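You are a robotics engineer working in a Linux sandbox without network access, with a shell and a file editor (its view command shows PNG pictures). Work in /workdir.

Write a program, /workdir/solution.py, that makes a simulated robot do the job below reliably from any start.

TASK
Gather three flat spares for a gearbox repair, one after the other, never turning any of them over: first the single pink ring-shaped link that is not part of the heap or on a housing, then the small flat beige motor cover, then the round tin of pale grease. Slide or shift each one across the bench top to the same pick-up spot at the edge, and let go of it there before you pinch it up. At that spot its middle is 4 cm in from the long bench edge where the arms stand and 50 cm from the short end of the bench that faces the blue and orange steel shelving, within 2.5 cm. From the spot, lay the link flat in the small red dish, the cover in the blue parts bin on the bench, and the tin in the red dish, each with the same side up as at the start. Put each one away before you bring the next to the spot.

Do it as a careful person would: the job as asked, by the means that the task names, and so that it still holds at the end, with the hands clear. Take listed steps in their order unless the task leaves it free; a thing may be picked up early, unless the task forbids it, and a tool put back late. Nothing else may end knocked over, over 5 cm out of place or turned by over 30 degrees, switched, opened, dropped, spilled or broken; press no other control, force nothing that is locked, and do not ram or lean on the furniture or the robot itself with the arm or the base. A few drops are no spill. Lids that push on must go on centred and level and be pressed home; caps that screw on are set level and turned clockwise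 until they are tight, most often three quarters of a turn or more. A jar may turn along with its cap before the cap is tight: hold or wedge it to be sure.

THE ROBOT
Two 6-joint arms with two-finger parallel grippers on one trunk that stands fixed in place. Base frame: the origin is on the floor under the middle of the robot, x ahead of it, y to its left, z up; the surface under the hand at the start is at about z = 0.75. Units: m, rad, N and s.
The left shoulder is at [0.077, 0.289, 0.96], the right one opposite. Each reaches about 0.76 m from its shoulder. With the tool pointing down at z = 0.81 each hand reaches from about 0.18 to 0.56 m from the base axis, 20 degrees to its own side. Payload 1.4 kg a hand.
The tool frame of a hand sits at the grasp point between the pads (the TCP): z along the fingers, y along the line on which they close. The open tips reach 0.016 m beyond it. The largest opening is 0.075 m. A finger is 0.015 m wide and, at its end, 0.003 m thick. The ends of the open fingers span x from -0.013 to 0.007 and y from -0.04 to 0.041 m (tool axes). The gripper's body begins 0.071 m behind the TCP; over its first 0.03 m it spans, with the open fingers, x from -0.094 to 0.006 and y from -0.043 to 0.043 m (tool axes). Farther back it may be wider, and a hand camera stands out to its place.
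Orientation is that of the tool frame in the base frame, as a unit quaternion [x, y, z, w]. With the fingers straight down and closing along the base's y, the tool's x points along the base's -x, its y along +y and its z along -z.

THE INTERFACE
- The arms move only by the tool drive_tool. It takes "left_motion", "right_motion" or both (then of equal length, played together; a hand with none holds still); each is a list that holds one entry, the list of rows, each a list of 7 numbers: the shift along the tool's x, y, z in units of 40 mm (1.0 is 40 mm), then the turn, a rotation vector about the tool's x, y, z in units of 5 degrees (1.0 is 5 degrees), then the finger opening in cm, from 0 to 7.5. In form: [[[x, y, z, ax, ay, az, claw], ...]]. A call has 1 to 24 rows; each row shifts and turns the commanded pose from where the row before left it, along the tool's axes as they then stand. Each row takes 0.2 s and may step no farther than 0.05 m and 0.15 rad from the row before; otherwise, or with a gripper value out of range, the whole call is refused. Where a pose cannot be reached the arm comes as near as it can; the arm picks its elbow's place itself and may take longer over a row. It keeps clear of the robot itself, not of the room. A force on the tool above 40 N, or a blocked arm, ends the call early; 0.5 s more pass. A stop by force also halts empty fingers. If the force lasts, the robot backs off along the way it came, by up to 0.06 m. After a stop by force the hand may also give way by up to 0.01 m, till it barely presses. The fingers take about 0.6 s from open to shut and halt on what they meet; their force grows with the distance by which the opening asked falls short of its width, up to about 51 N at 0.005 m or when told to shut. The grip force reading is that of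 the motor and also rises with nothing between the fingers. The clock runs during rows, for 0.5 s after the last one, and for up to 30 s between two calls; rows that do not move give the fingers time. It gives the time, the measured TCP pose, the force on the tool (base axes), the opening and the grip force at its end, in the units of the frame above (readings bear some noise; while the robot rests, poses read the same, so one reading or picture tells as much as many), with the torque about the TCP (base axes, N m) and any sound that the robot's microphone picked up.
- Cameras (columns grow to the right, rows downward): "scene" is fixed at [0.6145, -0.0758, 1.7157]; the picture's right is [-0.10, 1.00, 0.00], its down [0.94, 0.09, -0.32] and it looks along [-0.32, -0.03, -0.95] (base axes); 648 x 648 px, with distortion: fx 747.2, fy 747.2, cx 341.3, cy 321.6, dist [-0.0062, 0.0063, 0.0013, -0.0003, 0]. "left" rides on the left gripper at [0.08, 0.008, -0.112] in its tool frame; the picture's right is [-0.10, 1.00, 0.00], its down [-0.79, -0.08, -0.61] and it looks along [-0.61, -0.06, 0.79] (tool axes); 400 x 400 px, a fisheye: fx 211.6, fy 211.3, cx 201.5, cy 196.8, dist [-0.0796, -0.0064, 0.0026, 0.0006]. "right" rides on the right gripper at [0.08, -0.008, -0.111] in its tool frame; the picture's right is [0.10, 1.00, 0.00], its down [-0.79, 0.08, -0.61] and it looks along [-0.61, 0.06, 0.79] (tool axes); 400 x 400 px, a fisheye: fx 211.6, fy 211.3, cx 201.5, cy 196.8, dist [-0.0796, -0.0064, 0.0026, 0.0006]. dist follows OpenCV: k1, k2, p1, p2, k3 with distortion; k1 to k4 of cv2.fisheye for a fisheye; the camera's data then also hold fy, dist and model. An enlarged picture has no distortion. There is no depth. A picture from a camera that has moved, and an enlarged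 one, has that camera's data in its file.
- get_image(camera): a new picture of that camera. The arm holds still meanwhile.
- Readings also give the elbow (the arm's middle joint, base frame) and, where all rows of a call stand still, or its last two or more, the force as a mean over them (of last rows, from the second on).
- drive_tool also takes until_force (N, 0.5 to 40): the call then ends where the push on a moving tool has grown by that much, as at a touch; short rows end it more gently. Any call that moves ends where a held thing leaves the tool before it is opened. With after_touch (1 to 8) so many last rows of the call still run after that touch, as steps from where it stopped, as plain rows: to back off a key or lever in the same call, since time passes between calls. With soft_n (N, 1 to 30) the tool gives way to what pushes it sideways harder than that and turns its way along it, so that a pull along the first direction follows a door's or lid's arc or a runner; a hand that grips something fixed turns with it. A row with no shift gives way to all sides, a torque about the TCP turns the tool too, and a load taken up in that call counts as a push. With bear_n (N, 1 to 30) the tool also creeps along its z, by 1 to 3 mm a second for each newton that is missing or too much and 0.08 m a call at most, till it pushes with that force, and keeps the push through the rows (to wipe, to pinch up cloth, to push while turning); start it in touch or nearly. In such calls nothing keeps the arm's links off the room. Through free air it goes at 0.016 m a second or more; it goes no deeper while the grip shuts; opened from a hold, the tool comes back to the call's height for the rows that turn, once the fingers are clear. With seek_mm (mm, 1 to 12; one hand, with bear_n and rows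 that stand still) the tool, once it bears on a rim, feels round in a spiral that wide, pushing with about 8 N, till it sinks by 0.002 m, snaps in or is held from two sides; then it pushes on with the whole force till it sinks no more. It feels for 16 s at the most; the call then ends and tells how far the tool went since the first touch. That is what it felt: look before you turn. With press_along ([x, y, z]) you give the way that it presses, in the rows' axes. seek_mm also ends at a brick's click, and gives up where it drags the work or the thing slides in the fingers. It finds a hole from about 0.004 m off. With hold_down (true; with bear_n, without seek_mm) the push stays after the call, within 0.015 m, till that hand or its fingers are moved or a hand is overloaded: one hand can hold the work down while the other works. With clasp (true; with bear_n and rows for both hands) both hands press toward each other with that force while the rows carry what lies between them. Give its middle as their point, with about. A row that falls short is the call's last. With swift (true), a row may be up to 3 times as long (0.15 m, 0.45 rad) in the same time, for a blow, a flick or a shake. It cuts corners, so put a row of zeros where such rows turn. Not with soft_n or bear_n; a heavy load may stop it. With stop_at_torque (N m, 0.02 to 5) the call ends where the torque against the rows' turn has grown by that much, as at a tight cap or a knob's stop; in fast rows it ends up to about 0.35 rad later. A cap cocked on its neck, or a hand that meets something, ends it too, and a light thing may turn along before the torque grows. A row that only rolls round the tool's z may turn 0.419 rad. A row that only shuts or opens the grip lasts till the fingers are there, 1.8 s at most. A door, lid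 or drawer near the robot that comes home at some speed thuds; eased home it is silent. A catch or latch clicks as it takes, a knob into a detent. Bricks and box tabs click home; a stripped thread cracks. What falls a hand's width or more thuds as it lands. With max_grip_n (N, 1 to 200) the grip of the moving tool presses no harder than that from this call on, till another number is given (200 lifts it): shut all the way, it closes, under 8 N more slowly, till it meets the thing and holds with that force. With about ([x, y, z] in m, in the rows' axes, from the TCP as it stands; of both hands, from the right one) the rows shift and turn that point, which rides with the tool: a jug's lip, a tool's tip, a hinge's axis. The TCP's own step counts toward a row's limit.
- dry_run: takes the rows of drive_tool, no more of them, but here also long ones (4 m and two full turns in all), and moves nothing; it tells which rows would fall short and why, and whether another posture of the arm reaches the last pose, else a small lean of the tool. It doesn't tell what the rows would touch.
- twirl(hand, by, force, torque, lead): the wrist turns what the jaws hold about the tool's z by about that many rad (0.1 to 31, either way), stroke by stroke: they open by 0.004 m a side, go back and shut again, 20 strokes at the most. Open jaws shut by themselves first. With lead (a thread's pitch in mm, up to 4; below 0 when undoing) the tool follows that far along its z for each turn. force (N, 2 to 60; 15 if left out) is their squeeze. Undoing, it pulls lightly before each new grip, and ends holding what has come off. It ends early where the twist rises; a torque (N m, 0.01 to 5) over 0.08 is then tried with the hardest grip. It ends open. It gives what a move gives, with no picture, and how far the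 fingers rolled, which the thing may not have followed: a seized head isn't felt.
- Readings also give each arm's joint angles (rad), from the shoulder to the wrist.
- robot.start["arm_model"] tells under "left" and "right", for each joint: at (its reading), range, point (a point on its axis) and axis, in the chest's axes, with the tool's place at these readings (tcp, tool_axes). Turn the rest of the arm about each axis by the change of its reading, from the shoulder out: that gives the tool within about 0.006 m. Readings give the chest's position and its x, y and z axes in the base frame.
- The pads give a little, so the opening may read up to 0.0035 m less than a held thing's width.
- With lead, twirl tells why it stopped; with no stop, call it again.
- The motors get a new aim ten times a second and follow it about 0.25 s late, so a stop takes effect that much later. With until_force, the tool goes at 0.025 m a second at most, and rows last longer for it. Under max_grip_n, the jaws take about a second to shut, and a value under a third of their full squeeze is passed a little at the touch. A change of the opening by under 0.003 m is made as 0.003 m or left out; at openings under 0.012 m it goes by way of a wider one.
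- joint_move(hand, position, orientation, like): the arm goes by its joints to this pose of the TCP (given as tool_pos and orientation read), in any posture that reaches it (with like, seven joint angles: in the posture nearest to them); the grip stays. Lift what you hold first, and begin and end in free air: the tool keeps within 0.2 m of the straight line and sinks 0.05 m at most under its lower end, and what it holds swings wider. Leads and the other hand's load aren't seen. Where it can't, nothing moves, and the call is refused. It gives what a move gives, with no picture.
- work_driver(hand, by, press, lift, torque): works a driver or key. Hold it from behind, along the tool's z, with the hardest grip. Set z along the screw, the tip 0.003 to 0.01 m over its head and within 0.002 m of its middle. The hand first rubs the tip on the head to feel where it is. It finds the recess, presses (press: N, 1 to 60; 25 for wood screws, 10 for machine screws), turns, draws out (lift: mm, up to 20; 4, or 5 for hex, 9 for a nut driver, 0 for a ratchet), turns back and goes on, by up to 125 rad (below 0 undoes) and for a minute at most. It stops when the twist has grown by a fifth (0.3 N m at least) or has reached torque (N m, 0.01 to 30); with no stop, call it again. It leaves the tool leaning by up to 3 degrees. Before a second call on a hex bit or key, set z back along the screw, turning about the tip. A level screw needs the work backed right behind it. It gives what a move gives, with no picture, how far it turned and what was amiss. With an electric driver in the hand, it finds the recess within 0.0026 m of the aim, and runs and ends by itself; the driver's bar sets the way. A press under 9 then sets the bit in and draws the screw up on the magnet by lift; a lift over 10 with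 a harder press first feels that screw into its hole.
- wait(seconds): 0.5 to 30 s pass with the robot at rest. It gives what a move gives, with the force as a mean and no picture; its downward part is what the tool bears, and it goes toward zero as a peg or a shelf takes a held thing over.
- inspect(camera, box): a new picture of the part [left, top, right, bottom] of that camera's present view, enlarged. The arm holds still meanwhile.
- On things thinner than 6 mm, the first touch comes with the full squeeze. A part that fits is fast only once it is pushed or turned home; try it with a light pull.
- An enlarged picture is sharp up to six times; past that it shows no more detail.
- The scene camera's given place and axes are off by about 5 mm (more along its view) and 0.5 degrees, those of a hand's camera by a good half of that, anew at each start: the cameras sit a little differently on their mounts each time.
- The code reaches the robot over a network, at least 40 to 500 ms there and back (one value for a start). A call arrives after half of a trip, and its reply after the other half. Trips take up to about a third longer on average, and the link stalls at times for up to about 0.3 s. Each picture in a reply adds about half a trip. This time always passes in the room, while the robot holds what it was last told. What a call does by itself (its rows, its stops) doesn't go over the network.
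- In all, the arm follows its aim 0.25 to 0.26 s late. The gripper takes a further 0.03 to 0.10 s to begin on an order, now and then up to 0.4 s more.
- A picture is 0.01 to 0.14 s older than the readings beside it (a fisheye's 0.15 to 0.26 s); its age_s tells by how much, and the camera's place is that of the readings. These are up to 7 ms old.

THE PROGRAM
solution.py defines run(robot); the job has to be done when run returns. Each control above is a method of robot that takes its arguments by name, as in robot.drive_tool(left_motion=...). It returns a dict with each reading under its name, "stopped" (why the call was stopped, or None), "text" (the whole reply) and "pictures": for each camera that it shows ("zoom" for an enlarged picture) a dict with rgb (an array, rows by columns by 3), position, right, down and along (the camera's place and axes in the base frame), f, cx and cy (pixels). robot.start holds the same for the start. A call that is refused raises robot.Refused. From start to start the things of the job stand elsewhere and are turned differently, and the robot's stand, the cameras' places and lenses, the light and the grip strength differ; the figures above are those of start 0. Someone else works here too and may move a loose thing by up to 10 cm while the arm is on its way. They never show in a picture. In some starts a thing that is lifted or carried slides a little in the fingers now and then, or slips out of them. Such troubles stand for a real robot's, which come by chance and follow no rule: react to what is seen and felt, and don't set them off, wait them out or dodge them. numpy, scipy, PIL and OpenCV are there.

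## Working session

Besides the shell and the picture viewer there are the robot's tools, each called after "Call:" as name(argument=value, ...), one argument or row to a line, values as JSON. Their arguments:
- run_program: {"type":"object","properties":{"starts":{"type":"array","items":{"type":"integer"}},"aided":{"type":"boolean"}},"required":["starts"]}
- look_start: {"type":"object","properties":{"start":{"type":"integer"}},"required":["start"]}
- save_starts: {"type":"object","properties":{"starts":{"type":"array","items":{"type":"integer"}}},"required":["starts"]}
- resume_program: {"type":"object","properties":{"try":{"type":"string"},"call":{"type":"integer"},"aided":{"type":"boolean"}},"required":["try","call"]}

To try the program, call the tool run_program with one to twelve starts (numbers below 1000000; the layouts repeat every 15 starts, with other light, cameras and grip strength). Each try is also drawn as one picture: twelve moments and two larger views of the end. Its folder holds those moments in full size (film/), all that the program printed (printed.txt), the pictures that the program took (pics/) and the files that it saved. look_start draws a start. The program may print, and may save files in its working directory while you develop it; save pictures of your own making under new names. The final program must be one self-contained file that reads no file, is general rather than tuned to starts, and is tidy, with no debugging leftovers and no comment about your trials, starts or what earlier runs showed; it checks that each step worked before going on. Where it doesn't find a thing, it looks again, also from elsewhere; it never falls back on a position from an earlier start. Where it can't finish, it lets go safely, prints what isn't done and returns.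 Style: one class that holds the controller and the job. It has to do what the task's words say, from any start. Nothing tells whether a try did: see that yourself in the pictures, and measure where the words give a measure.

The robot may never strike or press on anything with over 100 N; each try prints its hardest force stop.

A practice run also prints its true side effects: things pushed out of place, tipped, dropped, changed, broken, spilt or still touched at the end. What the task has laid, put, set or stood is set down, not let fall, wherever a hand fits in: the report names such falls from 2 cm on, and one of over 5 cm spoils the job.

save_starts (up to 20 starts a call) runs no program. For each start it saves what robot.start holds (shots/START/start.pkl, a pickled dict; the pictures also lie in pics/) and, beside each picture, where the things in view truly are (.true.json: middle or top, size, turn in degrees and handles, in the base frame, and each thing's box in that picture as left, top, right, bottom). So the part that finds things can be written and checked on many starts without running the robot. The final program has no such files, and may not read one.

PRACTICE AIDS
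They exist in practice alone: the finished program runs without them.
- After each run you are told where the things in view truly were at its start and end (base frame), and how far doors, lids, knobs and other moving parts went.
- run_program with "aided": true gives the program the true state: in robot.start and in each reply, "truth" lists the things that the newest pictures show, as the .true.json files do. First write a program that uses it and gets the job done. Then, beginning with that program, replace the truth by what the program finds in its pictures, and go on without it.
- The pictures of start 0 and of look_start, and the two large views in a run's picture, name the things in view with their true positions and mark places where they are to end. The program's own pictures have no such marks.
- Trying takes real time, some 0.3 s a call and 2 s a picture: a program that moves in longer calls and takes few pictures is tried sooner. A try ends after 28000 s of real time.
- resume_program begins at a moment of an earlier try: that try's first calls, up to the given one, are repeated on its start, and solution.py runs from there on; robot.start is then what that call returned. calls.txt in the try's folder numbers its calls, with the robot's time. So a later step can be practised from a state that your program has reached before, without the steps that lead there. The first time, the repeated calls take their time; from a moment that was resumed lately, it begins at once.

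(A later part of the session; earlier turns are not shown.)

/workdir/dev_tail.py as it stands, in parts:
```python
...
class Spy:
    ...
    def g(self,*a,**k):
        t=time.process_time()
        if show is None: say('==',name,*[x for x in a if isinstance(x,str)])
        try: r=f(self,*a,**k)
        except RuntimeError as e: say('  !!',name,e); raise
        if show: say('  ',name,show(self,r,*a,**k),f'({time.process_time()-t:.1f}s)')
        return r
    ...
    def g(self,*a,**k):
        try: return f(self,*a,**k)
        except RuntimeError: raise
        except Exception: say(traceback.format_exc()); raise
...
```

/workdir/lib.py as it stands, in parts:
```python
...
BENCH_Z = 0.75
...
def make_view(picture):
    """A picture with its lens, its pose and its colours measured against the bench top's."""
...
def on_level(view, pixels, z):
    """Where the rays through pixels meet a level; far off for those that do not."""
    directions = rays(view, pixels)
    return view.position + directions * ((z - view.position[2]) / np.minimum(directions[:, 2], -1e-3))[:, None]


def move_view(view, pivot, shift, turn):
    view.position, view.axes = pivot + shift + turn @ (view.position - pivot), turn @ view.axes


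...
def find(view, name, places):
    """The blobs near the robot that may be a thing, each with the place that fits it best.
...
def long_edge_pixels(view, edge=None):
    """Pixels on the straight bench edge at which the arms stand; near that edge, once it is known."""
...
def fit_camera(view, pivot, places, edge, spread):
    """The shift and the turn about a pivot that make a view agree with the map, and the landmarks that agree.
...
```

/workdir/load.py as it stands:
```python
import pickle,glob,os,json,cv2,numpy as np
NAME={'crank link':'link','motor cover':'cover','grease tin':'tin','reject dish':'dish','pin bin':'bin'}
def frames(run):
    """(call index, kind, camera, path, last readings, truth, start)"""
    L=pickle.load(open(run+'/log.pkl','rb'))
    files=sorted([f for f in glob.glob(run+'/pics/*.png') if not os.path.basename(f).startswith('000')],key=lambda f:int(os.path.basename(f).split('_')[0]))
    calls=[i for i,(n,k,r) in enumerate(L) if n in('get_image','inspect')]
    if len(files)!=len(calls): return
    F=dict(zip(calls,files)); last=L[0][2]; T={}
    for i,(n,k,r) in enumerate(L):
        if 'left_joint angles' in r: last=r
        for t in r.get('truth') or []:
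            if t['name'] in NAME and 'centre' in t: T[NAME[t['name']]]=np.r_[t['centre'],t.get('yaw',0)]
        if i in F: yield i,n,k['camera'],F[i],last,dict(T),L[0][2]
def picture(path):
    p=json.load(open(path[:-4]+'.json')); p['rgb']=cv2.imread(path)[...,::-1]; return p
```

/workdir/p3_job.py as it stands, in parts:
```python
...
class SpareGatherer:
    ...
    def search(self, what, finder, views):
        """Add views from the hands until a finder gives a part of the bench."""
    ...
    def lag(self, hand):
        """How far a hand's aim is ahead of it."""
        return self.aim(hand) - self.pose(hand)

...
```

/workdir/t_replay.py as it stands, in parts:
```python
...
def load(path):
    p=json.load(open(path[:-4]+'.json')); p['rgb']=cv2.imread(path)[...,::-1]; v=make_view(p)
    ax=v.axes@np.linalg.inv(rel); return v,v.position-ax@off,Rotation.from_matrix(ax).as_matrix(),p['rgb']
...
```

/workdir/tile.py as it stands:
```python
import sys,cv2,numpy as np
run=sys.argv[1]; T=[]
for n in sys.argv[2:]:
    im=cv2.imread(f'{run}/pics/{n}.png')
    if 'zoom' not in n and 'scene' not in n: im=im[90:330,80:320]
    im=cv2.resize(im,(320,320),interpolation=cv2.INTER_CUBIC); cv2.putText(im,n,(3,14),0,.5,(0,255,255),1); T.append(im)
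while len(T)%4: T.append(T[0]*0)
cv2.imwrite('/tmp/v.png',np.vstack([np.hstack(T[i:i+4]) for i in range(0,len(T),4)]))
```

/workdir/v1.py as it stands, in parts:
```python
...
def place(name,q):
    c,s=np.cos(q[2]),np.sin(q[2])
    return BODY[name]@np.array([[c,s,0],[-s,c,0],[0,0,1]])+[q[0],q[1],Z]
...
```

```bash
cd /workdir; python summ.py runs/040_start* | cut -c1-420; grep -B14 -A6 "passed its limit" runs/040_start250/dev.txt | grep -v survey | head -24 | cut -c1-190; echo; grep -B7 "!! pinch" runs/040_start238/dev.txt -h | cut -c1-160
```

```text
040_start237 t394 F12 | link 21,-6,z756,t0 cover 3,36,z760,t0 tin -8,2,z764,t0 | moved dish 0/0 bin 0/0 
     sli link err 8 lift 2 tilt 4  put link drop 0 z 756 t0/2  sli cover err 2 lift 2 tilt 1  put cover drop 0 z 760 t0/2  sli tin err 1 lift 1 tilt 1  put tin drop 0 z 764 t0/1
040_start238 t366 F10 | link 24,-4,z756,t0 cover 8,-6,z760,t0 tin -11,-0,z764,t0 | moved dish 1/0 bin 0/0 
   
     sli link @25 !! the fingers do not hold it -> [ 453. -119.  752.] t0
     sli link err 12 lift 2 tilt 2  put link drop 1 z 756 t0/2  sli cover err 5 lift 3 tilt 1  put cover drop 2 z 760 t0/1  sli tin err 2 lift 1 tilt 1  put tin drop 1 z 764 t0/3
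040_start239 t468 F12 | link 23,-3,z756,t0 cover 25,36,z760,t0 tin -13,-4,z764,t0 | moved dish 0/0 bin 0/0 
     sli link err 6 lift 1 tilt 2  put link drop 1 z 756 t0/3  sli cover err 8 lift 3 tilt 4  put cover drop 1 z 760 t0/2  sli tin err 5 lift 0 tilt 1  put tin drop 0 z 764 t0/1
040_start240 t344 F13 | link -21,5,z756,t0 cover -15,59,z760,t0 tin 17,-1,z764,t0 | moved dish 0/0 bin 0/0 
     sli link err 4 lift 2 tilt 1  put link drop 1 z 756 t0/1  sli cover err 5 lift 1 tilt 1  put cover drop 0 z 760 t0/2  sli tin err 5 lift 1 tilt 0  put tin drop 1 z 764 t0/2
040_start241 t360 F12 | link 24,-4,z756,t0 cover -1,52,z760,t0 tin -9,-2,z764,t0 | moved dish 7/2 bin 1/1 
     sli link err 2 lift 1 tilt 1  put link drop 0 z 756 t0/2  sli cover err 3 lift 3 tilt 1  put cover drop 0 z 760 t0/1  sli tin err 4 lift 1 tilt 3  put tin drop 0 z 764 t0/1
040_start242 t418 F12 | link -26,6,z756,t0 cover -25,-27,z760,t0 tin 8,3,z764,t0 | moved dish 0/0 bin 0/0 
     sli link err 4 lift 1 tilt 1  put link drop 1 z 756 t0/3  sli cover err 9 lift 7 tilt 1  sli cover err 8 lift 7 tilt 1
     put cover @177 !! it is no longer at the spot -> [404. -72. 756.] t0
     sli cover err 3 lift 1 tilt 1  put cover drop 0 z 760 t0/2  sli tin err 1 lift 4 tilt 1  put tin drop 0 z 764 t0/1
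040_start243 t355 F11 | link -25,5,z756,t0 cover 2,-34,z760,t0 tin 12,-3,z764,t0 | moved dish 0/0 bin 0/0 
     sli link err 4 lift 2 tilt 2  put link drop 0 z 756 t0/0  sli cover err 1 lift 2 tilt 4  put cover drop 1 z 760 t0/2  sli tin err 2 lift 2 tilt 1  put tin drop 2 z 764 t0/2
040_start244 t480 F12 | link -25,4,z756,t0 cover -3,-52,z760,t0 tin 6,1,z764,t0 | moved dish 1/0 bin 0/0 
     sli link err 1 lift 0 tilt 1
     put link @66 !! it is no longer at the spot -> [ 233. -115.  752.] t0
     sli link err 6 lift 1 tilt 6  put link drop 3 z 756 t0/2  sli cover err 5 lift 1 tilt 2  put cover drop 1 z 760 t0/2  sli tin err 5 lift 0 tilt 1  put tin drop 0 z 764 t0/3
040_start245 t335 F10 | link 25,-2,z756,t0 cover -1,43,z760,t0 tin -14,1,z764,t0 | moved dish 2/0 bin 0/0 
     sli link err 3 lift 1 tilt 3  put link drop 0 z 756 t0/2  sli cover err 1 lift 2 tilt 2  put cover drop 1 z 760 t0/2  sli tin err 1 lift 0 tilt 2  put tin drop 0 z 764 t0/1
040_start246 t818 F12 | link 23,-9,z756,t0 cover -16,55,z760,t0 tin -12,2,z764,t0 | moved dish 0/0 bin 0/0 
     sli link err 7 lift 0 tilt 2  sli link err 7 lift 0 tilt 0  put link drop 1 z 756 t0/2  sli cover err 8 lift 2 tilt 1  sli cover err 8 lift 4 tilt 1  sli cover err 4 lift 2 tilt 1  sli cover err 7 lift 3 tilt 1  sli cover err 7 lift 4 tilt 1  sli cover err 5 lift 2 tilt 1  sli cover err 3 lift 3 tilt 0  sli cover err 7 lift 4 tilt 1  sli cover err 4 lift 7 tilt 2  put cover drop 0 z 760 t0/2  sli tin err 9 lift 
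040_start248 t356 F12 | link 24,-3,z756,t0 cover 4,-41,z760,t0 tin -11,4,z764,t0 | moved dish 0/0 bin 0/0 
     sli link err 8 lift 2 tilt 1  put link drop 0 z 756 t0/2  sli cover err 3 lift 2 tilt 2  put cover drop 1 z 760 t0/2  sli tin err 3 lift 0 tilt 1  put tin drop 0 z 764 t0/1
040_start250 t444 F17 | link -19,7,z756,t0 cover 2,-35,z760,t0 tin 16,-2,z764,t0 | moved dish 4/-1 bin 0/0 
     sli link err 6 lift 1 tilt 4
     put link @85 !! the right hand stopped (stopped in row 1 (right hand): the force on th -> [ 249. -104.  752.] t2
     sli link err 3 lift 0 tilt 2  put link drop 0 z 756 t0/1  sli cover err 8 lift 1 tilt 1  put cover drop 0 z 760 t0/4  sli tin err 7 lift 0 tilt 1  put tin drop 0 z 764 t0/2
    105 t112 r n2 [259.0 -100.2 768.7 90 12] lag [-0.1 -2.1 1.7] g26.9/0 F [-2 -3  1]  
    106 t113 r n1 [258.1 -99.2 765.9 90 12] lag [0.1 -2.0 1.9] g26.9/0 F [-1 -2  0]  
    107 t114 r n2 [260.2 -96.6 762.0 90 12] lag [2.8 0.3 3.0] g26.9/0 F [-1  0  1]  
    108 t115 r n2 [258.9 -97.9 758.3 90 12] lag [3.4 0.2 2.9] g26.9/0 F [1 0 2]  
    109 t116 r n1 [257.9 -98.3 754.9 90 12] lag [3.5 0.3 2.5] g26.9/0 F [2 0 2]  
    110 t117 r n1 [257.7 -98.5 752.0 90 12] lag [3.8 0.3 2.6] g26.9/0 F [-1 -2  2]  
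    111 t118 r n1 [257.4 -98.3 751.1 90 12] lag [3.8 0.6 4.7] g26.9/0 F [ 0 -2  6]  
    112 t119 r n1 [257.5 -98.5 751.0 90 12] lag [4.1 0.7 7.6] g26.9/0 F [ 0 -1  7]  
    113 t119 r n1 [257.3 -98.3 750.9 90 12] lag [4.2 1.0 10.5] g26.9/0 F [ 0 -2 11]  
    114 t120 r n1 [257.6 -98.3 751.2 90 12] lag [4.4 0.9 3.3] g26.9/0 F [2 1 3]  
   touch right dz 0.1
    115 get_image right 
   note link () True [255.6 -103.6 750.0 74 1] d[9.6 0.4] cands 0.86/0.89/0.86 (0.1s)
    116 t121 r n1 [258.6 -98.8 750.9 90 12] lag [1.9 0.0 3.1] g26.9/0 F [-1  0  2]  
    117 t123 r n2 [259.3 -97.3 752.8 90 12] lag [2.6 1.4 4.9] g13.9/10 F [ 0 -1  1] stopped in row 1 (right hand): the force on the tool passed its limit at 40 N (the readings are from after
    118 wait 1 
  !! pinch the right hand stopped (stopped in row 1 (right hand): the force on the tool passed its limit at 40 N (the readings are from after the stop); the commanded pose is now the measure
  !! put_away the right hand stopped (stopped in row 1 (right hand): the force on the tool passed its limit at 40 N (the readings are from after the stop); the commanded pose is now the meas
== withdraw left right
    119 t126 r n1 [259.1 -97.6 751.5 90 13] lag [-0.2 -0.3 1.7] g14.3/7 F [-3 -2  4]   |link [249.0 -104.0 752.0] y61 t0
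    120 t127 r n1 [259.2 -97.5 750.7 90 13] lag [-0.2 -0.2 3.9] g14.3/7 F [-3 -2  5]  
    121 t128 r n1 [259.3 -97.6 750.7 90 13] lag [-0.2 -0.4 6.9] g14.3/7 F [-5 -2  8]  
    122 t128 r n1 [259.0 -97.4 750.6 90 13] lag [-0.5 -0.3 9.8] g14.3/8 F [-3 -3 12]  
    123 t129 r n1 [259.2 -97.5 750.5 90 13] lag [-0.5 -0.4 12.7] g14.3/7 F [-4 -4 16]  

    42 t48 r n1 [436.3 -123.6 751.1 121 0] lag [1.4 0.1 10.2] g27.7/1 F [-3 -2  4]  
    43 t48 r n1 [436.7 -123.9 752.0 121 0] lag [1.8 -0.2 3.9] g27.7/0 F [-1  0  0]  
   touch right dz 2.0
    44 get_image right 
   note link () True [434.0 -119.9 750.0 -61 1] d[-14.0 -1.9] cands 0.88/1.05/0.88 (0.1s)
    45 t49 r n1 [437.1 -123.3 749.7 121 0] lag [0.6 1.0 3.6] g27.7/0 F [-4 -2  1]  
    46 t51 r n2 [439.2 -123.4 751.6 121 0] lag [2.7 0.9 5.5] g0.0/45 F [-7 -4  3]   |link [453.0 -119.0 752.0] y-96 t0
  !! pinch the fingers do not hold it
```

```bash
cd /workdir && python - <<'E'
import glob,re,numpy as np
for tag in('0[23]','040'):
    rows=[]
    for f in sorted(glob.glob(f'runs/{tag}*/dev.txt')):
        if f[5:8]<'021' or f[5:8] in('029','030','031','032'): continue
        inp=False; pose=None
        for l in open(f):
            if l.startswith('== '): inp=l.startswith('== pinch link')
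            m=re.match(r'\s+\d+ t\d+ ([lr]) n\d+ \[(.*?)\] lag \[(.*?)\] g([\d.]+)',l)
            if m:
                p=np.array(m[2].split(),float); g=float(m[4])
                if inp and g<24 and g0>24: rows.append((p[2]-pose[2],np.hypot(*(p-pose)[:2]),p[4],g,lag[2]))
                pose=p; g0=g; lag=np.array(m[3].split(),float)
    A=np.array(rows); print(tag,len(A),'dz',np.percentile(A[:,0],[0,5,25,50,75,95,100]).round(1),'dxy',np.percentile(A[:,1],[50,75,95,100]).round(1),'gaps',np.percentile(A[:,3],[1,5,25,50,75,95,100]))
    if tag=='040': print(A.round(1).T)
E
grep -A22 "== pinch link" runs/040_start238/dev.txt | sed -n 8,18p | cut -c1-130; ls runs/040_start238/pics | grep "right.png" | head -9 | tr '\n' ' '; ls runs/040_start250/pics | grep "right.png" | tr '\n' ' '
```

```text
0[23] 187 dz [-7.8 -2.8 -1.8 -0.6  0.   1.4  3.7] dxy [1.6 2.4 4.2 6.9] gaps [11.55 14.2  14.3  14.3  14.4  14.5  15.3 ]
040 29 dz [-0.5 -0.4 -0.1  0.   0.2  1.4  1.9] dxy [0.9 1.5 2.1 2.4] gaps [ 3.892 13.98  14.3   14.4   14.4   14.6   14.6  ]
[[  0.3   0.7   1.9  -0.5   0.1   0.   -0.4   0.4   0.4  -0.1   0.   -0.1
    0.1  -0.1  -0.1   0.   -0.2   0.3  -0.4  -0.1   0.   -0.1   0.2   0.
    0.1   0.2   1.9   0.    0. ]
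 [  0.9   1.3   2.1   0.9   0.1   0.6   1.5   0.9   2.4   0.5   0.4   0.6
    0.5   1.    0.9   0.6   1.7   1.2   0.6   0.8   0.6   1.3   1.7   1.5
    1.5   2.    1.7   1.3   0.3]
 [ 12.    6.    0.  -10.   12.    0.   -0.    0.   18.   -0.   17.   17.
   12.   -0.    0.   18.  -10.    1.   -0.   12.   23.    0.   22.  -20.
   22.   17.   12.   -0.   12. ]
 [ 14.3  14.3   0.   14.4  14.4  14.3  14.4  14.4  14.4  14.4  14.2  14.4
   14.1  14.3  14.3  14.4  14.4  14.4  14.4  14.3  14.6  14.4  14.2  14.6
   14.3  14.3  13.9  14.6  14.6]
 [  3.5   3.    3.6   4.    3.4   3.1   3.7   4.1   3.4   3.3   3.3   3.7
    4.2   3.6   3.4   3.5   3.9   3.2   3.5   3.5   3.1   3.6   3.4   3.6
    3.4   3.2   3.1   3.2   3.3]]
    35 t42 r n2 [436.2 -123.8 770.7 121 0] lag [4.0 1.3 7.4] g27.7/0 F [1 0 2]  
    36 t42 r n1 [435.5 -124.4 767.5 121 0] lag [3.0 0.6 7.4] g27.7/0 F [-3 -1  2]  
    37 t43 r n1 [435.7 -123.9 762.6 121 0] lag [2.5 0.5 5.5] g27.7/0 F [-2 -1  3]  
    38 t44 r n2 [436.0 -123.2 758.5 121 0] lag [2.3 1.0 5.6] g27.7/0 F [ 0 -1  1]  
    39 t45 r n1 [435.9 -123.8 755.4 121 0] lag [1.8 0.6 5.5] g27.7/0 F [-1  0  2]  
    40 t46 r n1 [436.1 -124.2 752.4 121 0] lag [1.6 0.1 5.5] g27.7/0 F [-1 -1  2]  
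    41 t47 r n1 [436.4 -123.8 751.3 121 0] lag [1.6 0.1 7.4] g27.7/0 F [-4 -2  2]  
    42 t48 r n1 [436.3 -123.6 751.1 121 0] lag [1.4 0.1 10.2] g27.7/1 F [-3 -2  4]  
    43 t48 r n1 [436.7 -123.9 752.0 121 0] lag [1.8 -0.2 3.9] g27.7/0 F [-1  0  0]  
   touch right dz 2.0
    44 get_image right 
000_right.png 019_right.png 021_right.png 023_right.png 025_right.png 033_right.png 050_right.png 063_right.png 079_right.png 000_right.png 020_right.png 022_right.png 024_right.png 027_right.png 036_right.png 049_right.png 065_right.png 074_right.png 081_right.png 088_right.png 103_right.png 120_right.png 134_right.png 165_right.png 179_right.png 188_right.png 203_right.png 218_right.png 223_right.png 239_right.png 247_right.png 259_right.png 269_right.png 275_right.png 286_right.png 296_right.png 303_right.png 323_right.png 329_right.png 342_right.png 348_right.png 355_right.png 361_right.png 372_right.png 384_right.png 390_right.png 407_right.png 
```

```bash
cd /workdir && grep "prepare" runs/040_start246/dev.txt | cut -c1-200; sed -n '/== slide_to_spot cover/,$p' runs/040_start246/dev.txt | grep -v "survey\|withdraw\|note bin\|note dish\|note tin\|note link" | awk '/== slide_to_spot/{c++} c>=2&&c<=3' | awk '!/ t[0-9]+ [lr] n/ || /\|cover/ || /g3[3-6]/' | cut -c1-150 | head -70
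```

```text
   prepare spot [346.8 -3.1 750.0] edge [296.9 317.0] mounts [1.8 -1.2 -1.1] [4.8 1.7 -2.4] spot err [-5.1 9.2] (2.5s)
== slide_to_spot cover bin
   plan_slide left [350.4 -18.7 753.0 37 0] cost 3.7 path [348.6 -10.9 753.0 37 0] [346.8 -3.1 753.0 37 0] (1.4s)
    230 get_image scene 
    231 get_image left 
   align left cover,dish,edge d [-1.6 -19.1 9.1] shift [-1.3 -16.9 5.1] turn [-1.3 -1.2 -2.6]
   note cover (0.004,) True [350.4 -18.7 750.0 37 1] d[1.4 -10.7] cands 0.90/1.05/0.90 (0.1s)
   note cover () True [349.3 -18.8 750.0 34 1] d[0.3 -10.8] cands 0.90/1.05/0.90 (0.1s)
   hover_over left [349.3 -18.8 753.0 37 0] cost 3.7 (2.2s)
== pinch cover
   plan_approach [0.0 0.0 17.0] (0.0s)
    247 get_image left 
   note cover () True [351.8 -19.8 750.0 35 1] d[2.8 -11.8] cands 0.83/1.03/0.83 (0.0s)
    249 t323 l n2 [353.1 -20.8 759.3 37 -0] lag [1.3 -1.1 5.5] g36.7/6 F [-4  4  2]   |cover [351.0 -10.0 756.0] y37 t0
    250 t324 l n1 [353.7 -22.1 762.8 37 -0] lag [0.7 -1.3 4.5] g36.7/6 F [-4  3  0]   |cover [352.0 -11.0 760.0] y37 t0
    251 t325 l n2 [351.7 -15.7 758.9 37 -0] lag [3.8 -6.0 4.1] g36.7/6 F [ 4 -4  0]   |cover [350.0 -5.0 756.0] y38 t1
    252 t326 l n2 [348.0 -4.3 758.4 37 -1] lag [4.7 -7.5 3.6] g36.7/6 F [ 3 -4  1]   |cover [346.0 6.0 756.0] y38 t0
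    253 get_image left 
   align left bin,edge d [-0.2 17.3 -4.9] shift [-1.5 0.4 0.2] turn [-0.4 -1.2 -2.5]
    254 t328 l n2 [344.3 5.1 754.5 37 -0] lag [1.8 1.0 4.1] g36.5/6 F [0 0 0]   |cover [344.0 0.0 757.0] y38 t0
    255 t329 l n1 [347.4 -2.2 753.5 37 -0] lag [2.1 1.7 3.6] g36.5/6 F [-6  6  2]   |cover [347.0 -8.0 756.0] y38 t0
== release left
    256 t330 l n1 [347.6 -2.2 755.8 37 -0] lag [0.3 -0.1 2.3] g36.5/6 F [-4  3 -1]   |cover [347.0 -8.0 758.0] y38 t0
    257 t332 l n2 [348.2 -1.8 755.5 37 -0] lag [0.8 0.4 2.0] g50.4/0 F [0 1 0]   |cover [347.0 -7.0 756.0] y38 t0
== locate
    262 get_image scene 
    263 inspect scene [325, 274, 451, 400] 
   note cover () True [348.1 -17.9 750.0 38 1] d[1.1 -10.9] cands 0.94/0.98/0.94 (0.1s)
== slide_to_spot cover bin
   plan_slide left [348.1 -17.9 753.0 38 0] cost 3.7 path [347.5 -10.5 753.0 38 0] [346.8 -3.1 753.0 38 0] (1.4s)
    265 get_image scene 
    266 get_image left 
   align left bin,cover,dish d [7.8 -11.2 -8.1] shift [6.3 -10.8 -7.9] turn [-1.8 -1.6 -0.6]
   note cover (0.004,) True [348.1 -17.9 750.0 38 1] d[1.1 -10.9] cands 0.96/1.03/0.96 (0.0s)
   note cover () True [348.4 -17.5 750.0 38 1] d[1.4 -10.5] cands 0.96/1.03/0.96 (0.1s)
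   hover_over left [348.4 -17.5 753.0 38 0] cost 3.7 (2.1s)
== pinch cover
   plan_approach [0.0 0.0 17.0] (0.0s)
    278 get_image left 
   note cover () True [350.0 -15.4 750.0 39 1] d[3.0 -8.4] cands 0.94/1.03/0.94 (0.1s)
    280 t365 l n2 [351.1 -17.0 749.0 38 -0] lag [1.0 -1.7 2.5] g36.5/9 F [1 0 1]   |cover [348.0 -8.0 756.0] y38 t0
    281 t366 l n1 [351.0 -17.0 749.0 38 -0] lag [-0.1 0.0 1.0] g36.5/10 F [-2  2  1]  
    282 t367 l n1 [350.8 -15.1 749.3 38 -0] lag [3.2 -4.6 1.8] g36.5/10 F [ 7 -6  0]   |cover [347.0 -6.0 756.0] y38 t1
    283 t369 l n2 [345.6 -3.2 748.5 38 -0] lag [2.1 -4.5 1.3] g36.7/5 F [ 1 -2  0]   |cover [342.0 5.0 756.0] y38 t0
    284 get_image left 
   align left bin,edge d [-6.4 11.1 1.6] shift [-0.1 0.3 -6.3] turn [-1.1 -1.9 -2.7]
    285 t371 l n2 [346.5 0.5 751.5 37 0] lag [2.0 -0.8 3.3] g36.7/5 F [-6  4  2]   |cover [349.0 -2.0 757.0] y40 t0
    286 t372 l n1 [346.7 -1.0 750.4 37 0] lag [2.0 1.3 3.1] g36.7/6 F [-4  3  1]   |cover [350.0 -3.0 756.0] y40 t0
== release left
    287 t373 l n1 [348.6 -1.1 752.5 37 0] lag [1.9 -0.1 2.1] g36.7/6 F [0 0 0]   |cover [351.0 -3.0 758.0] y40 t0
    288 t374 l n2 [347.8 -1.3 752.8 37 0] lag [1.1 -0.2 2.4] g50.7/0 F [-3  1  0]   |cover [352.0 -3.0 756.0] y40 t0
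== locate
    293 get_image scene 
    294 inspect scene [325, 279, 452, 405] 
   note cover () True [352.8 -14.1 750.0 40 1] d[0.8 -11.1] cands 0.94/0.98/0.94 (0.0s)
```

```bash
cd /workdir && python - <<'E'
import glob,re,numpy as np
R=[]
for f in sorted(glob.glob('runs/0*/dev.txt')):
    if f[5:8]<'021': continue
    t=open(f).read(); m=re.search(r'prepare spot \[(.*?)\] edge \[(.*?)\].*spot err \[(.*?)\]',t)
    if not m: continue
    e=np.array(m[2].split(),float); s=np.array(m[3].split(),float)
    n=[len(re.findall(f'== slide_to_spot {k}',t))-len(re.findall(f'!! (slide_to_spot|put_away)',''.join(x for x in t.split('== locate') if f' {k} ' in x.split('\n== pinch')[0][-2000:] and (f'spot {k}' in x or f'away {k}' in x)))) for k in('link','cover','tin')]
    R.append((f[5:-8],np.degrees((e[1]-e[0])/600),*s,*n))
A=np.array([r[1:] for r in R]); print(len(A),'slope',np.percentile(A[:,0],[0,5,25,50,75,95,100]).round(2),'spot err',np.percentile(np.hypot(A[:,1],A[:,2]),[50,90,97,100]).round(1))
print('slides',np.bincount(A[:,3:].astype(int).clip(0).ravel()))
for i in np.argsort(-np.hypot(A[:,1],A[:,2]))[:6]: print(R[i][0],A[i].round(1))
print()
for i in np.argsort(-A[:,3:].max(1))[:6]: print(R[i][0],A[i].round(1))
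E
sed -n '1,/prepare spot/p' runs/040_start246/dev.txt | grep "align\|survey" | cut -c1-330; python tile.py runs/040_start238 050_right && cp /tmp/v.png /tmp/v1.png; python - <<'E'
import cv2,numpy as np
T=[cv2.resize(cv2.imread(f'/workdir/runs/{p}.png')[150:250,150:250],(400,400),interpolation=cv2.INTER_CUBIC) for p in('040_start238/pics/050_right','040_start250/pics/134_right','040_start250/pics/120_right')]
cv2.imwrite('/tmp/v.png',np.hstack(T))
E
```

```text
110 slope [-0.75 -0.62 -0.25 -0.02  0.2   0.54  1.92] spot err [ 2.8  6.5  9.3 11.7]
slides [ 31 270  14   3   3   3   1   0   4   1]
024_start168 [  0.4  -0.5 -11.7   1.    1.    1. ]
031_start183 [ -0.1   0.1 -11.3   3.    0.    0. ]
040_start246 [ 1.9 -5.1  9.2  2.   9.   1. ]
038_start220 [-0.1  0.6  9.4  2.   1.   1. ]
033_start192 [-0.3 -0.9 -8.9  1.   1.   1. ]
023_start113 [ 0.  -0.  -7.3  1.   1.   1. ]

040_start246 [ 1.9 -5.1  9.2  2.   9.   1. ]
030_start182 [ 0.4 -1.3  4.2  8.   0.   0. ]
030_start188 [-0.4  1.   2.4  8.   0.   0. ]
030_start187 [ 0.  -1.8  6.3  8.   0.   0. ]
030_start189 [-0.  -2.9 -1.2  8.   0.   0. ]
031_start186 [ 0.2 -1.6 -1.8  6.   0.   0. ]
   survey bin[639.1 -120.6 750.0 10 1] link[478.7 42.3 750.0 -31 1] d[1.7 -13.7] cover[393.1 60.0 750.0 20 1] d[2.1 -11.0] tin[422.1 214.7 750.0 95 1] d[3.1 -11.3] (1.3s)
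   align left bin,link,cover d [-0.1 4.9 17.4] shift [-0.1 4.9 17.4] turn [ 0.1 -0.9 -0.7]
   align left bin,link,cover d [4.9 -9.2 3.9] shift [4.8 -4.3 21.3] turn [ 0.   0.4 -2.3]
   align right link,cover,tin d [-17.7 -8.2 -0.2] shift [-17.7 -8.2 -0.2] turn [-0.2 -2.4  0.2]
   align right bin,cover,tin d [4.4 3.7 0.5] shift [-13.4 -4.5 0.3] turn [-0.3 -3.8  0.5]
   align right bin,link,cover,tin,edge d [-4.0 2.3 -6.6] shift [-17.4 -2.3 -6.3] turn [ 0.2 -3.4  0.8]
```

View /tmp/v.png

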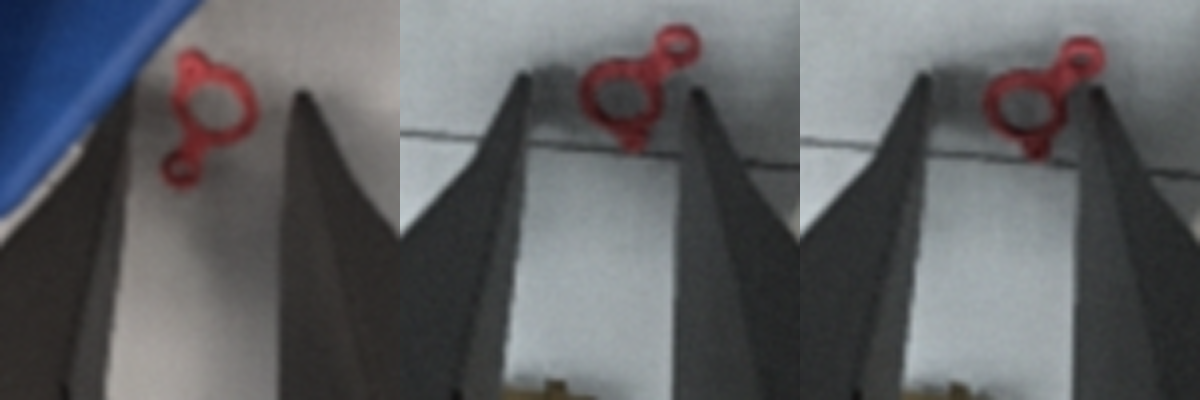

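```bash
cd /workdir && cat > t_edge5.py <<'E'
import sys
from load import *
from lib import *
def first_views(run):
    F={i:(f,R,T,S,cam,n) for i,n,cam,f,R,T,S in frames(run)}
    if not F: return []
    i0=min(F); V=[('scene',make_view(picture(F[i0][0])))]
    for kind,call,arg,pos,axes,places,TR in pickle.load(open(run+'/views.pkl','rb')):
        if kind=='fit' and arg[1] is None:
            v=make_view(picture(F[call][0])); v.position,v.axes=pos,axes
            sh,tu,lm=fit_camera(v,arg[0],places,None,arg[2]); move_view(v,arg[0],sh,tu)
            if len(lm)>=3: V.append((F[call][4],v))
    return V
if __name__=='__main__':
  for run in sys.argv[1:]:
    for cam,v in first_views(run):
        P=on_level(v,long_edge_pixels(v),BENCH_Z)
        if len(P): l=np.polyfit(P[:,1],P[:,0],1); print(cam,len(P),'y',(P[:,1].min()*1000).round(),(P[:,1].max()*1000).round(),'x mean',(P[:,0].mean()*1000).round(1),'slope',np.degrees(l[0]).round(2))
        else: print(cam,0)
E
python t_edge5.py runs/040_start246 runs/039_start231; python - <<'E'
import cv2,numpy as np
r='/workdir/runs/040_start246/pics/'
import glob
f=sorted(glob.glob(r+'*.png')); print([x[len(r):] for x in f[:22]])
T=[cv2.resize(cv2.imread(x),(400,400),interpolation=cv2.INTER_AREA) for x in f[3:22] if 'zoom' not in x][:6]
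cv2.imwrite('/tmp/v.png',np.vstack([np.hstack(T[:3]),np.hstack(T[3:6])]))
E
```

```text
scene 64 y -460.0 332.0 x mean 311.7 slope 0.34
left 62 y -268.0 488.0 x mean 307.1 slope 0.07
left 75 y -436.0 488.0 x mean 306.8 slope 2.01
right 58 y -460.0 236.0 x mean 303.4 slope 2.26
right 78 y -460.0 488.0 x mean 308.1 slope 1.83
scene 77 y -460.0 488.0 x mean 316.5 slope -0.36
left 59 y -232.0 488.0 x mean 311.7 slope 0.13
left 75 y -460.0 488.0 x mean 314.5 slope -0.43
right 59 y -460.0 236.0 x mean 310.1 slope 0.09
right 78 y -460.0 488.0 x mean 311.7 slope 0.91
['000_left.png', '000_right.png', '000_scene.png', '004_scene.png', '005_zoom.png', '006_zoom.png', '007_zoom.png', '008_zoom.png', '009_zoom.png', '012_left.png', '013_zoom.png', '014_left.png', '016_left.png', '020_right.png', '021_zoom.png', '022_right.png', '025_right.png', '027_right.png', '030_scene.png', '031_zoom.png', '032_scene.png', '033_zoom.png']
```

View /tmp/v.png

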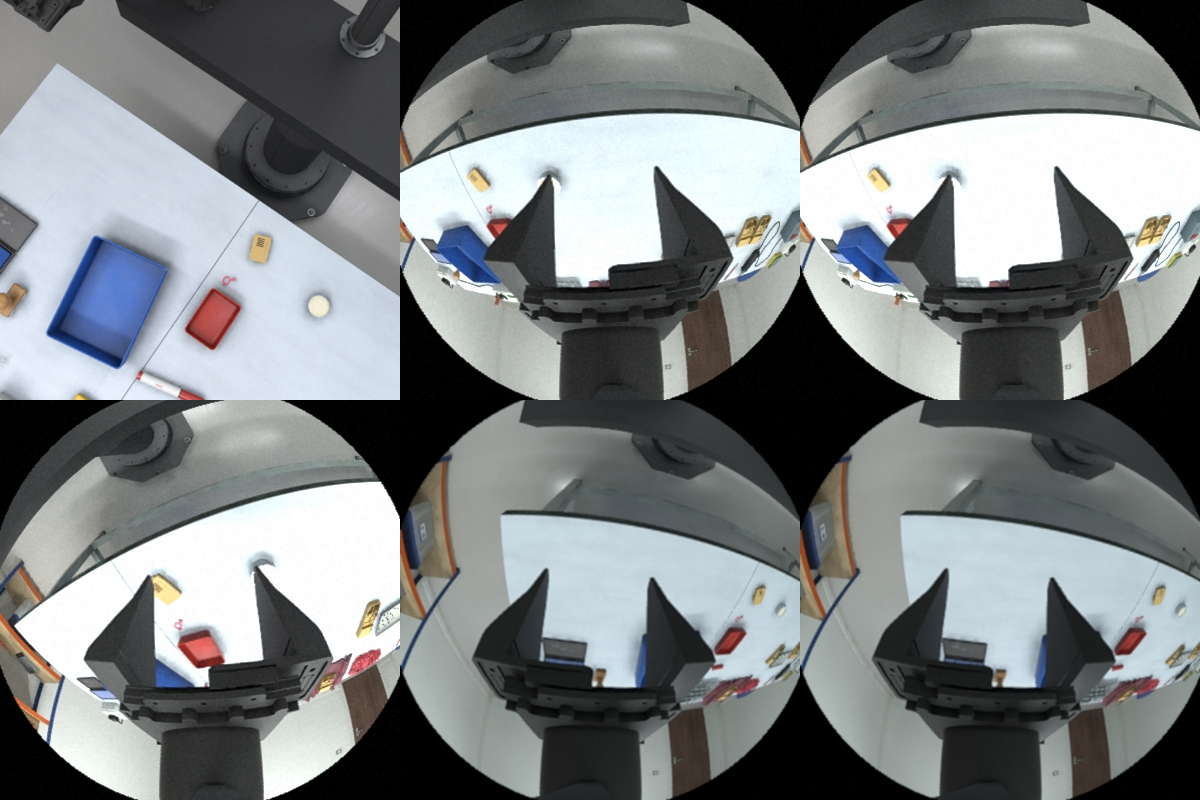

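```bash
cd /workdir && sed -n '1,/== calibrate/p' runs/040_start246/dev.txt | grep "note\|inspect" | cut -c1-200; python - <<'E'
from load import *
from lib import *
r='runs/040_start246/pics/'
for n in('004_scene','005_zoom','006_zoom','031_zoom'):
    v=make_view(picture(r+n+'.png'))
    for b in find(v,'dish',{}): print(n,(b.place[:2]*1000).round(),np.degrees(b.place[3]).round(),round(b.overlap,2),round(b.share,2),b.sure)
E
grep -c . /dev/null; for f in runs/0{21,22,23,24,33,36,38,39,40}*/dev.txt; do l=$(grep -m1 "survey" $f); for n in dish bin link cover tin; do echo "$l" | grep -q "$n\[" || echo -n "${f:5:-8}:$n "; done; done; echo
cat > t_edge6.py <<'E'
from t_edge5 import *
from multiprocessing import Pool
import re
def one(run):
    cv2.setNumThreads(0)
    t=open(run+'/dev.txt').read(); sp=re.search(r'\|spot \[(.*?)\]',t); m=re.search(r'prepare spot \[(.*?)\] edge.*spot err \[(.*?)\]',t)
    if not m: return
    true=(np.array(m[1].split(),float)[:2]-np.array(m[2].split(),float))/1000
    V=first_views(run)
    if not V: return
    return run,true,[(cam,on_level(v,long_edge_pixels(v),BENCH_Z)) for cam,v in V]
if __name__=='__main__':
    runs=[r for r in sorted(glob.glob('runs/0*')) if os.path.exists(r+'/views.pkl') and r[5:8] in('022','023','024','033','036','038','039','040')]
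    with Pool(2) as P: pickle.dump([x for x in P.map(one,runs,1) if x],open('/tmp/edge.pkl','wb'))
E
OMP_NUM_THREADS=1 timeout 550 python t_edge6.py; python - <<'E'
import pickle,numpy as np
R=pickle.load(open('/tmp/edge.pkl','rb')); S=[];H=[]
for run,true,V in R:
    for cam,P in V:
        if len(P)>=8:
            l=np.polyfit(P[:,1],P[:,0],1); (S if cam=='scene' else H).append((len(P),np.degrees(l[0]),(np.polyval(l,true[1])+.04-true[0])*1000,np.ptp(P[:,1])))
S=np.array(S);H=np.array(H); print(len(R),len(S),(S[:,0]>=40).sum())
for n,A in(('scene>=40',S[S[:,0]>=40]),('scene<40',S[S[:,0]<40]),('hand',H)): print(n,len(A),'slope',np.percentile(A[:,1],[0,5,50,95,100]).round(2),'x err',np.percentile(A[:,2],[0,5,50,95,100]).round(1))
E
```

```text
    4 inspect scene [256, 425, 433, 602] 
   note dish () False  cands 0.98/1.01/0.98 (0.1s)
    5 inspect scene [42, 342, 327, 627] 
   note bin () True [639.1 -120.6 750.0 10 1] cands 0.98/1.01/0.98 (0.1s)
    6 inspect scene [320, 403, 418, 501] 
   note link () True [478.7 42.3 750.0 -31 1] d[1.7 -13.7] cands 0.97/1.02/0.97 (0.1s)
    7 inspect scene [356, 339, 483, 466] 
   note cover () True [393.1 60.0 750.0 20 1] d[2.1 -11.0] cands 0.94/0.98/0.94 (0.1s)
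    8 inspect scene [458, 440, 567, 549] 
   note tin () True [422.1 214.7 750.0 95 1] d[3.1 -11.3] cands 0.98/1.01/0.98 (0.0s)
004_scene [557.  59.] 1.0 0.98 1.03 True
005_zoom [558.  59.] 0.0 0.98 1.01 False
006_zoom [572.  74.] 91.0 0.99 0.2 False
031_zoom [558.  59.] 180.0 0.98 1.01 False
0
021_start40:tin 024_start168:bin 024_start169:tin 024_start177:bin 024_start179:bin 024_start179:link 038_start216:dish 038_start218:dish 038_start220:bin 038_start222:dish 038_start223:dish 038_start224:dish 040_start239:dish 040_start246:dish 040_start250:dish 
94 94 94
scene>=40 94 slope [-0.67 -0.49 -0.02  0.43  0.81] x err [-2.9 -1.6  0.5  2.2  2.7]Traceback (most recent call last):
  File "<stdin>", line 8, in <module>
    return _quantile_unchecked(
        a, q, axis, out, overwrite_input, method, keepdims, weights)
    return _ureduce(a,
                    func=_quantile_ureduce_func,
    ...<5 lines>...
                    overwrite_input=overwrite_input,
                    method=method)
    r = func(a, **kwargs)
    result = _quantile(arr,
                       quantiles=q,
    ...<2 lines>...
                       out=out,
                       weights=wgt)
    slices_having_nans = np.isnan(arr[-1, ...])
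                                  ~~~^^^^^^^^^
IndexError: index -1 is out of bounds for axis 0 with size 0
```

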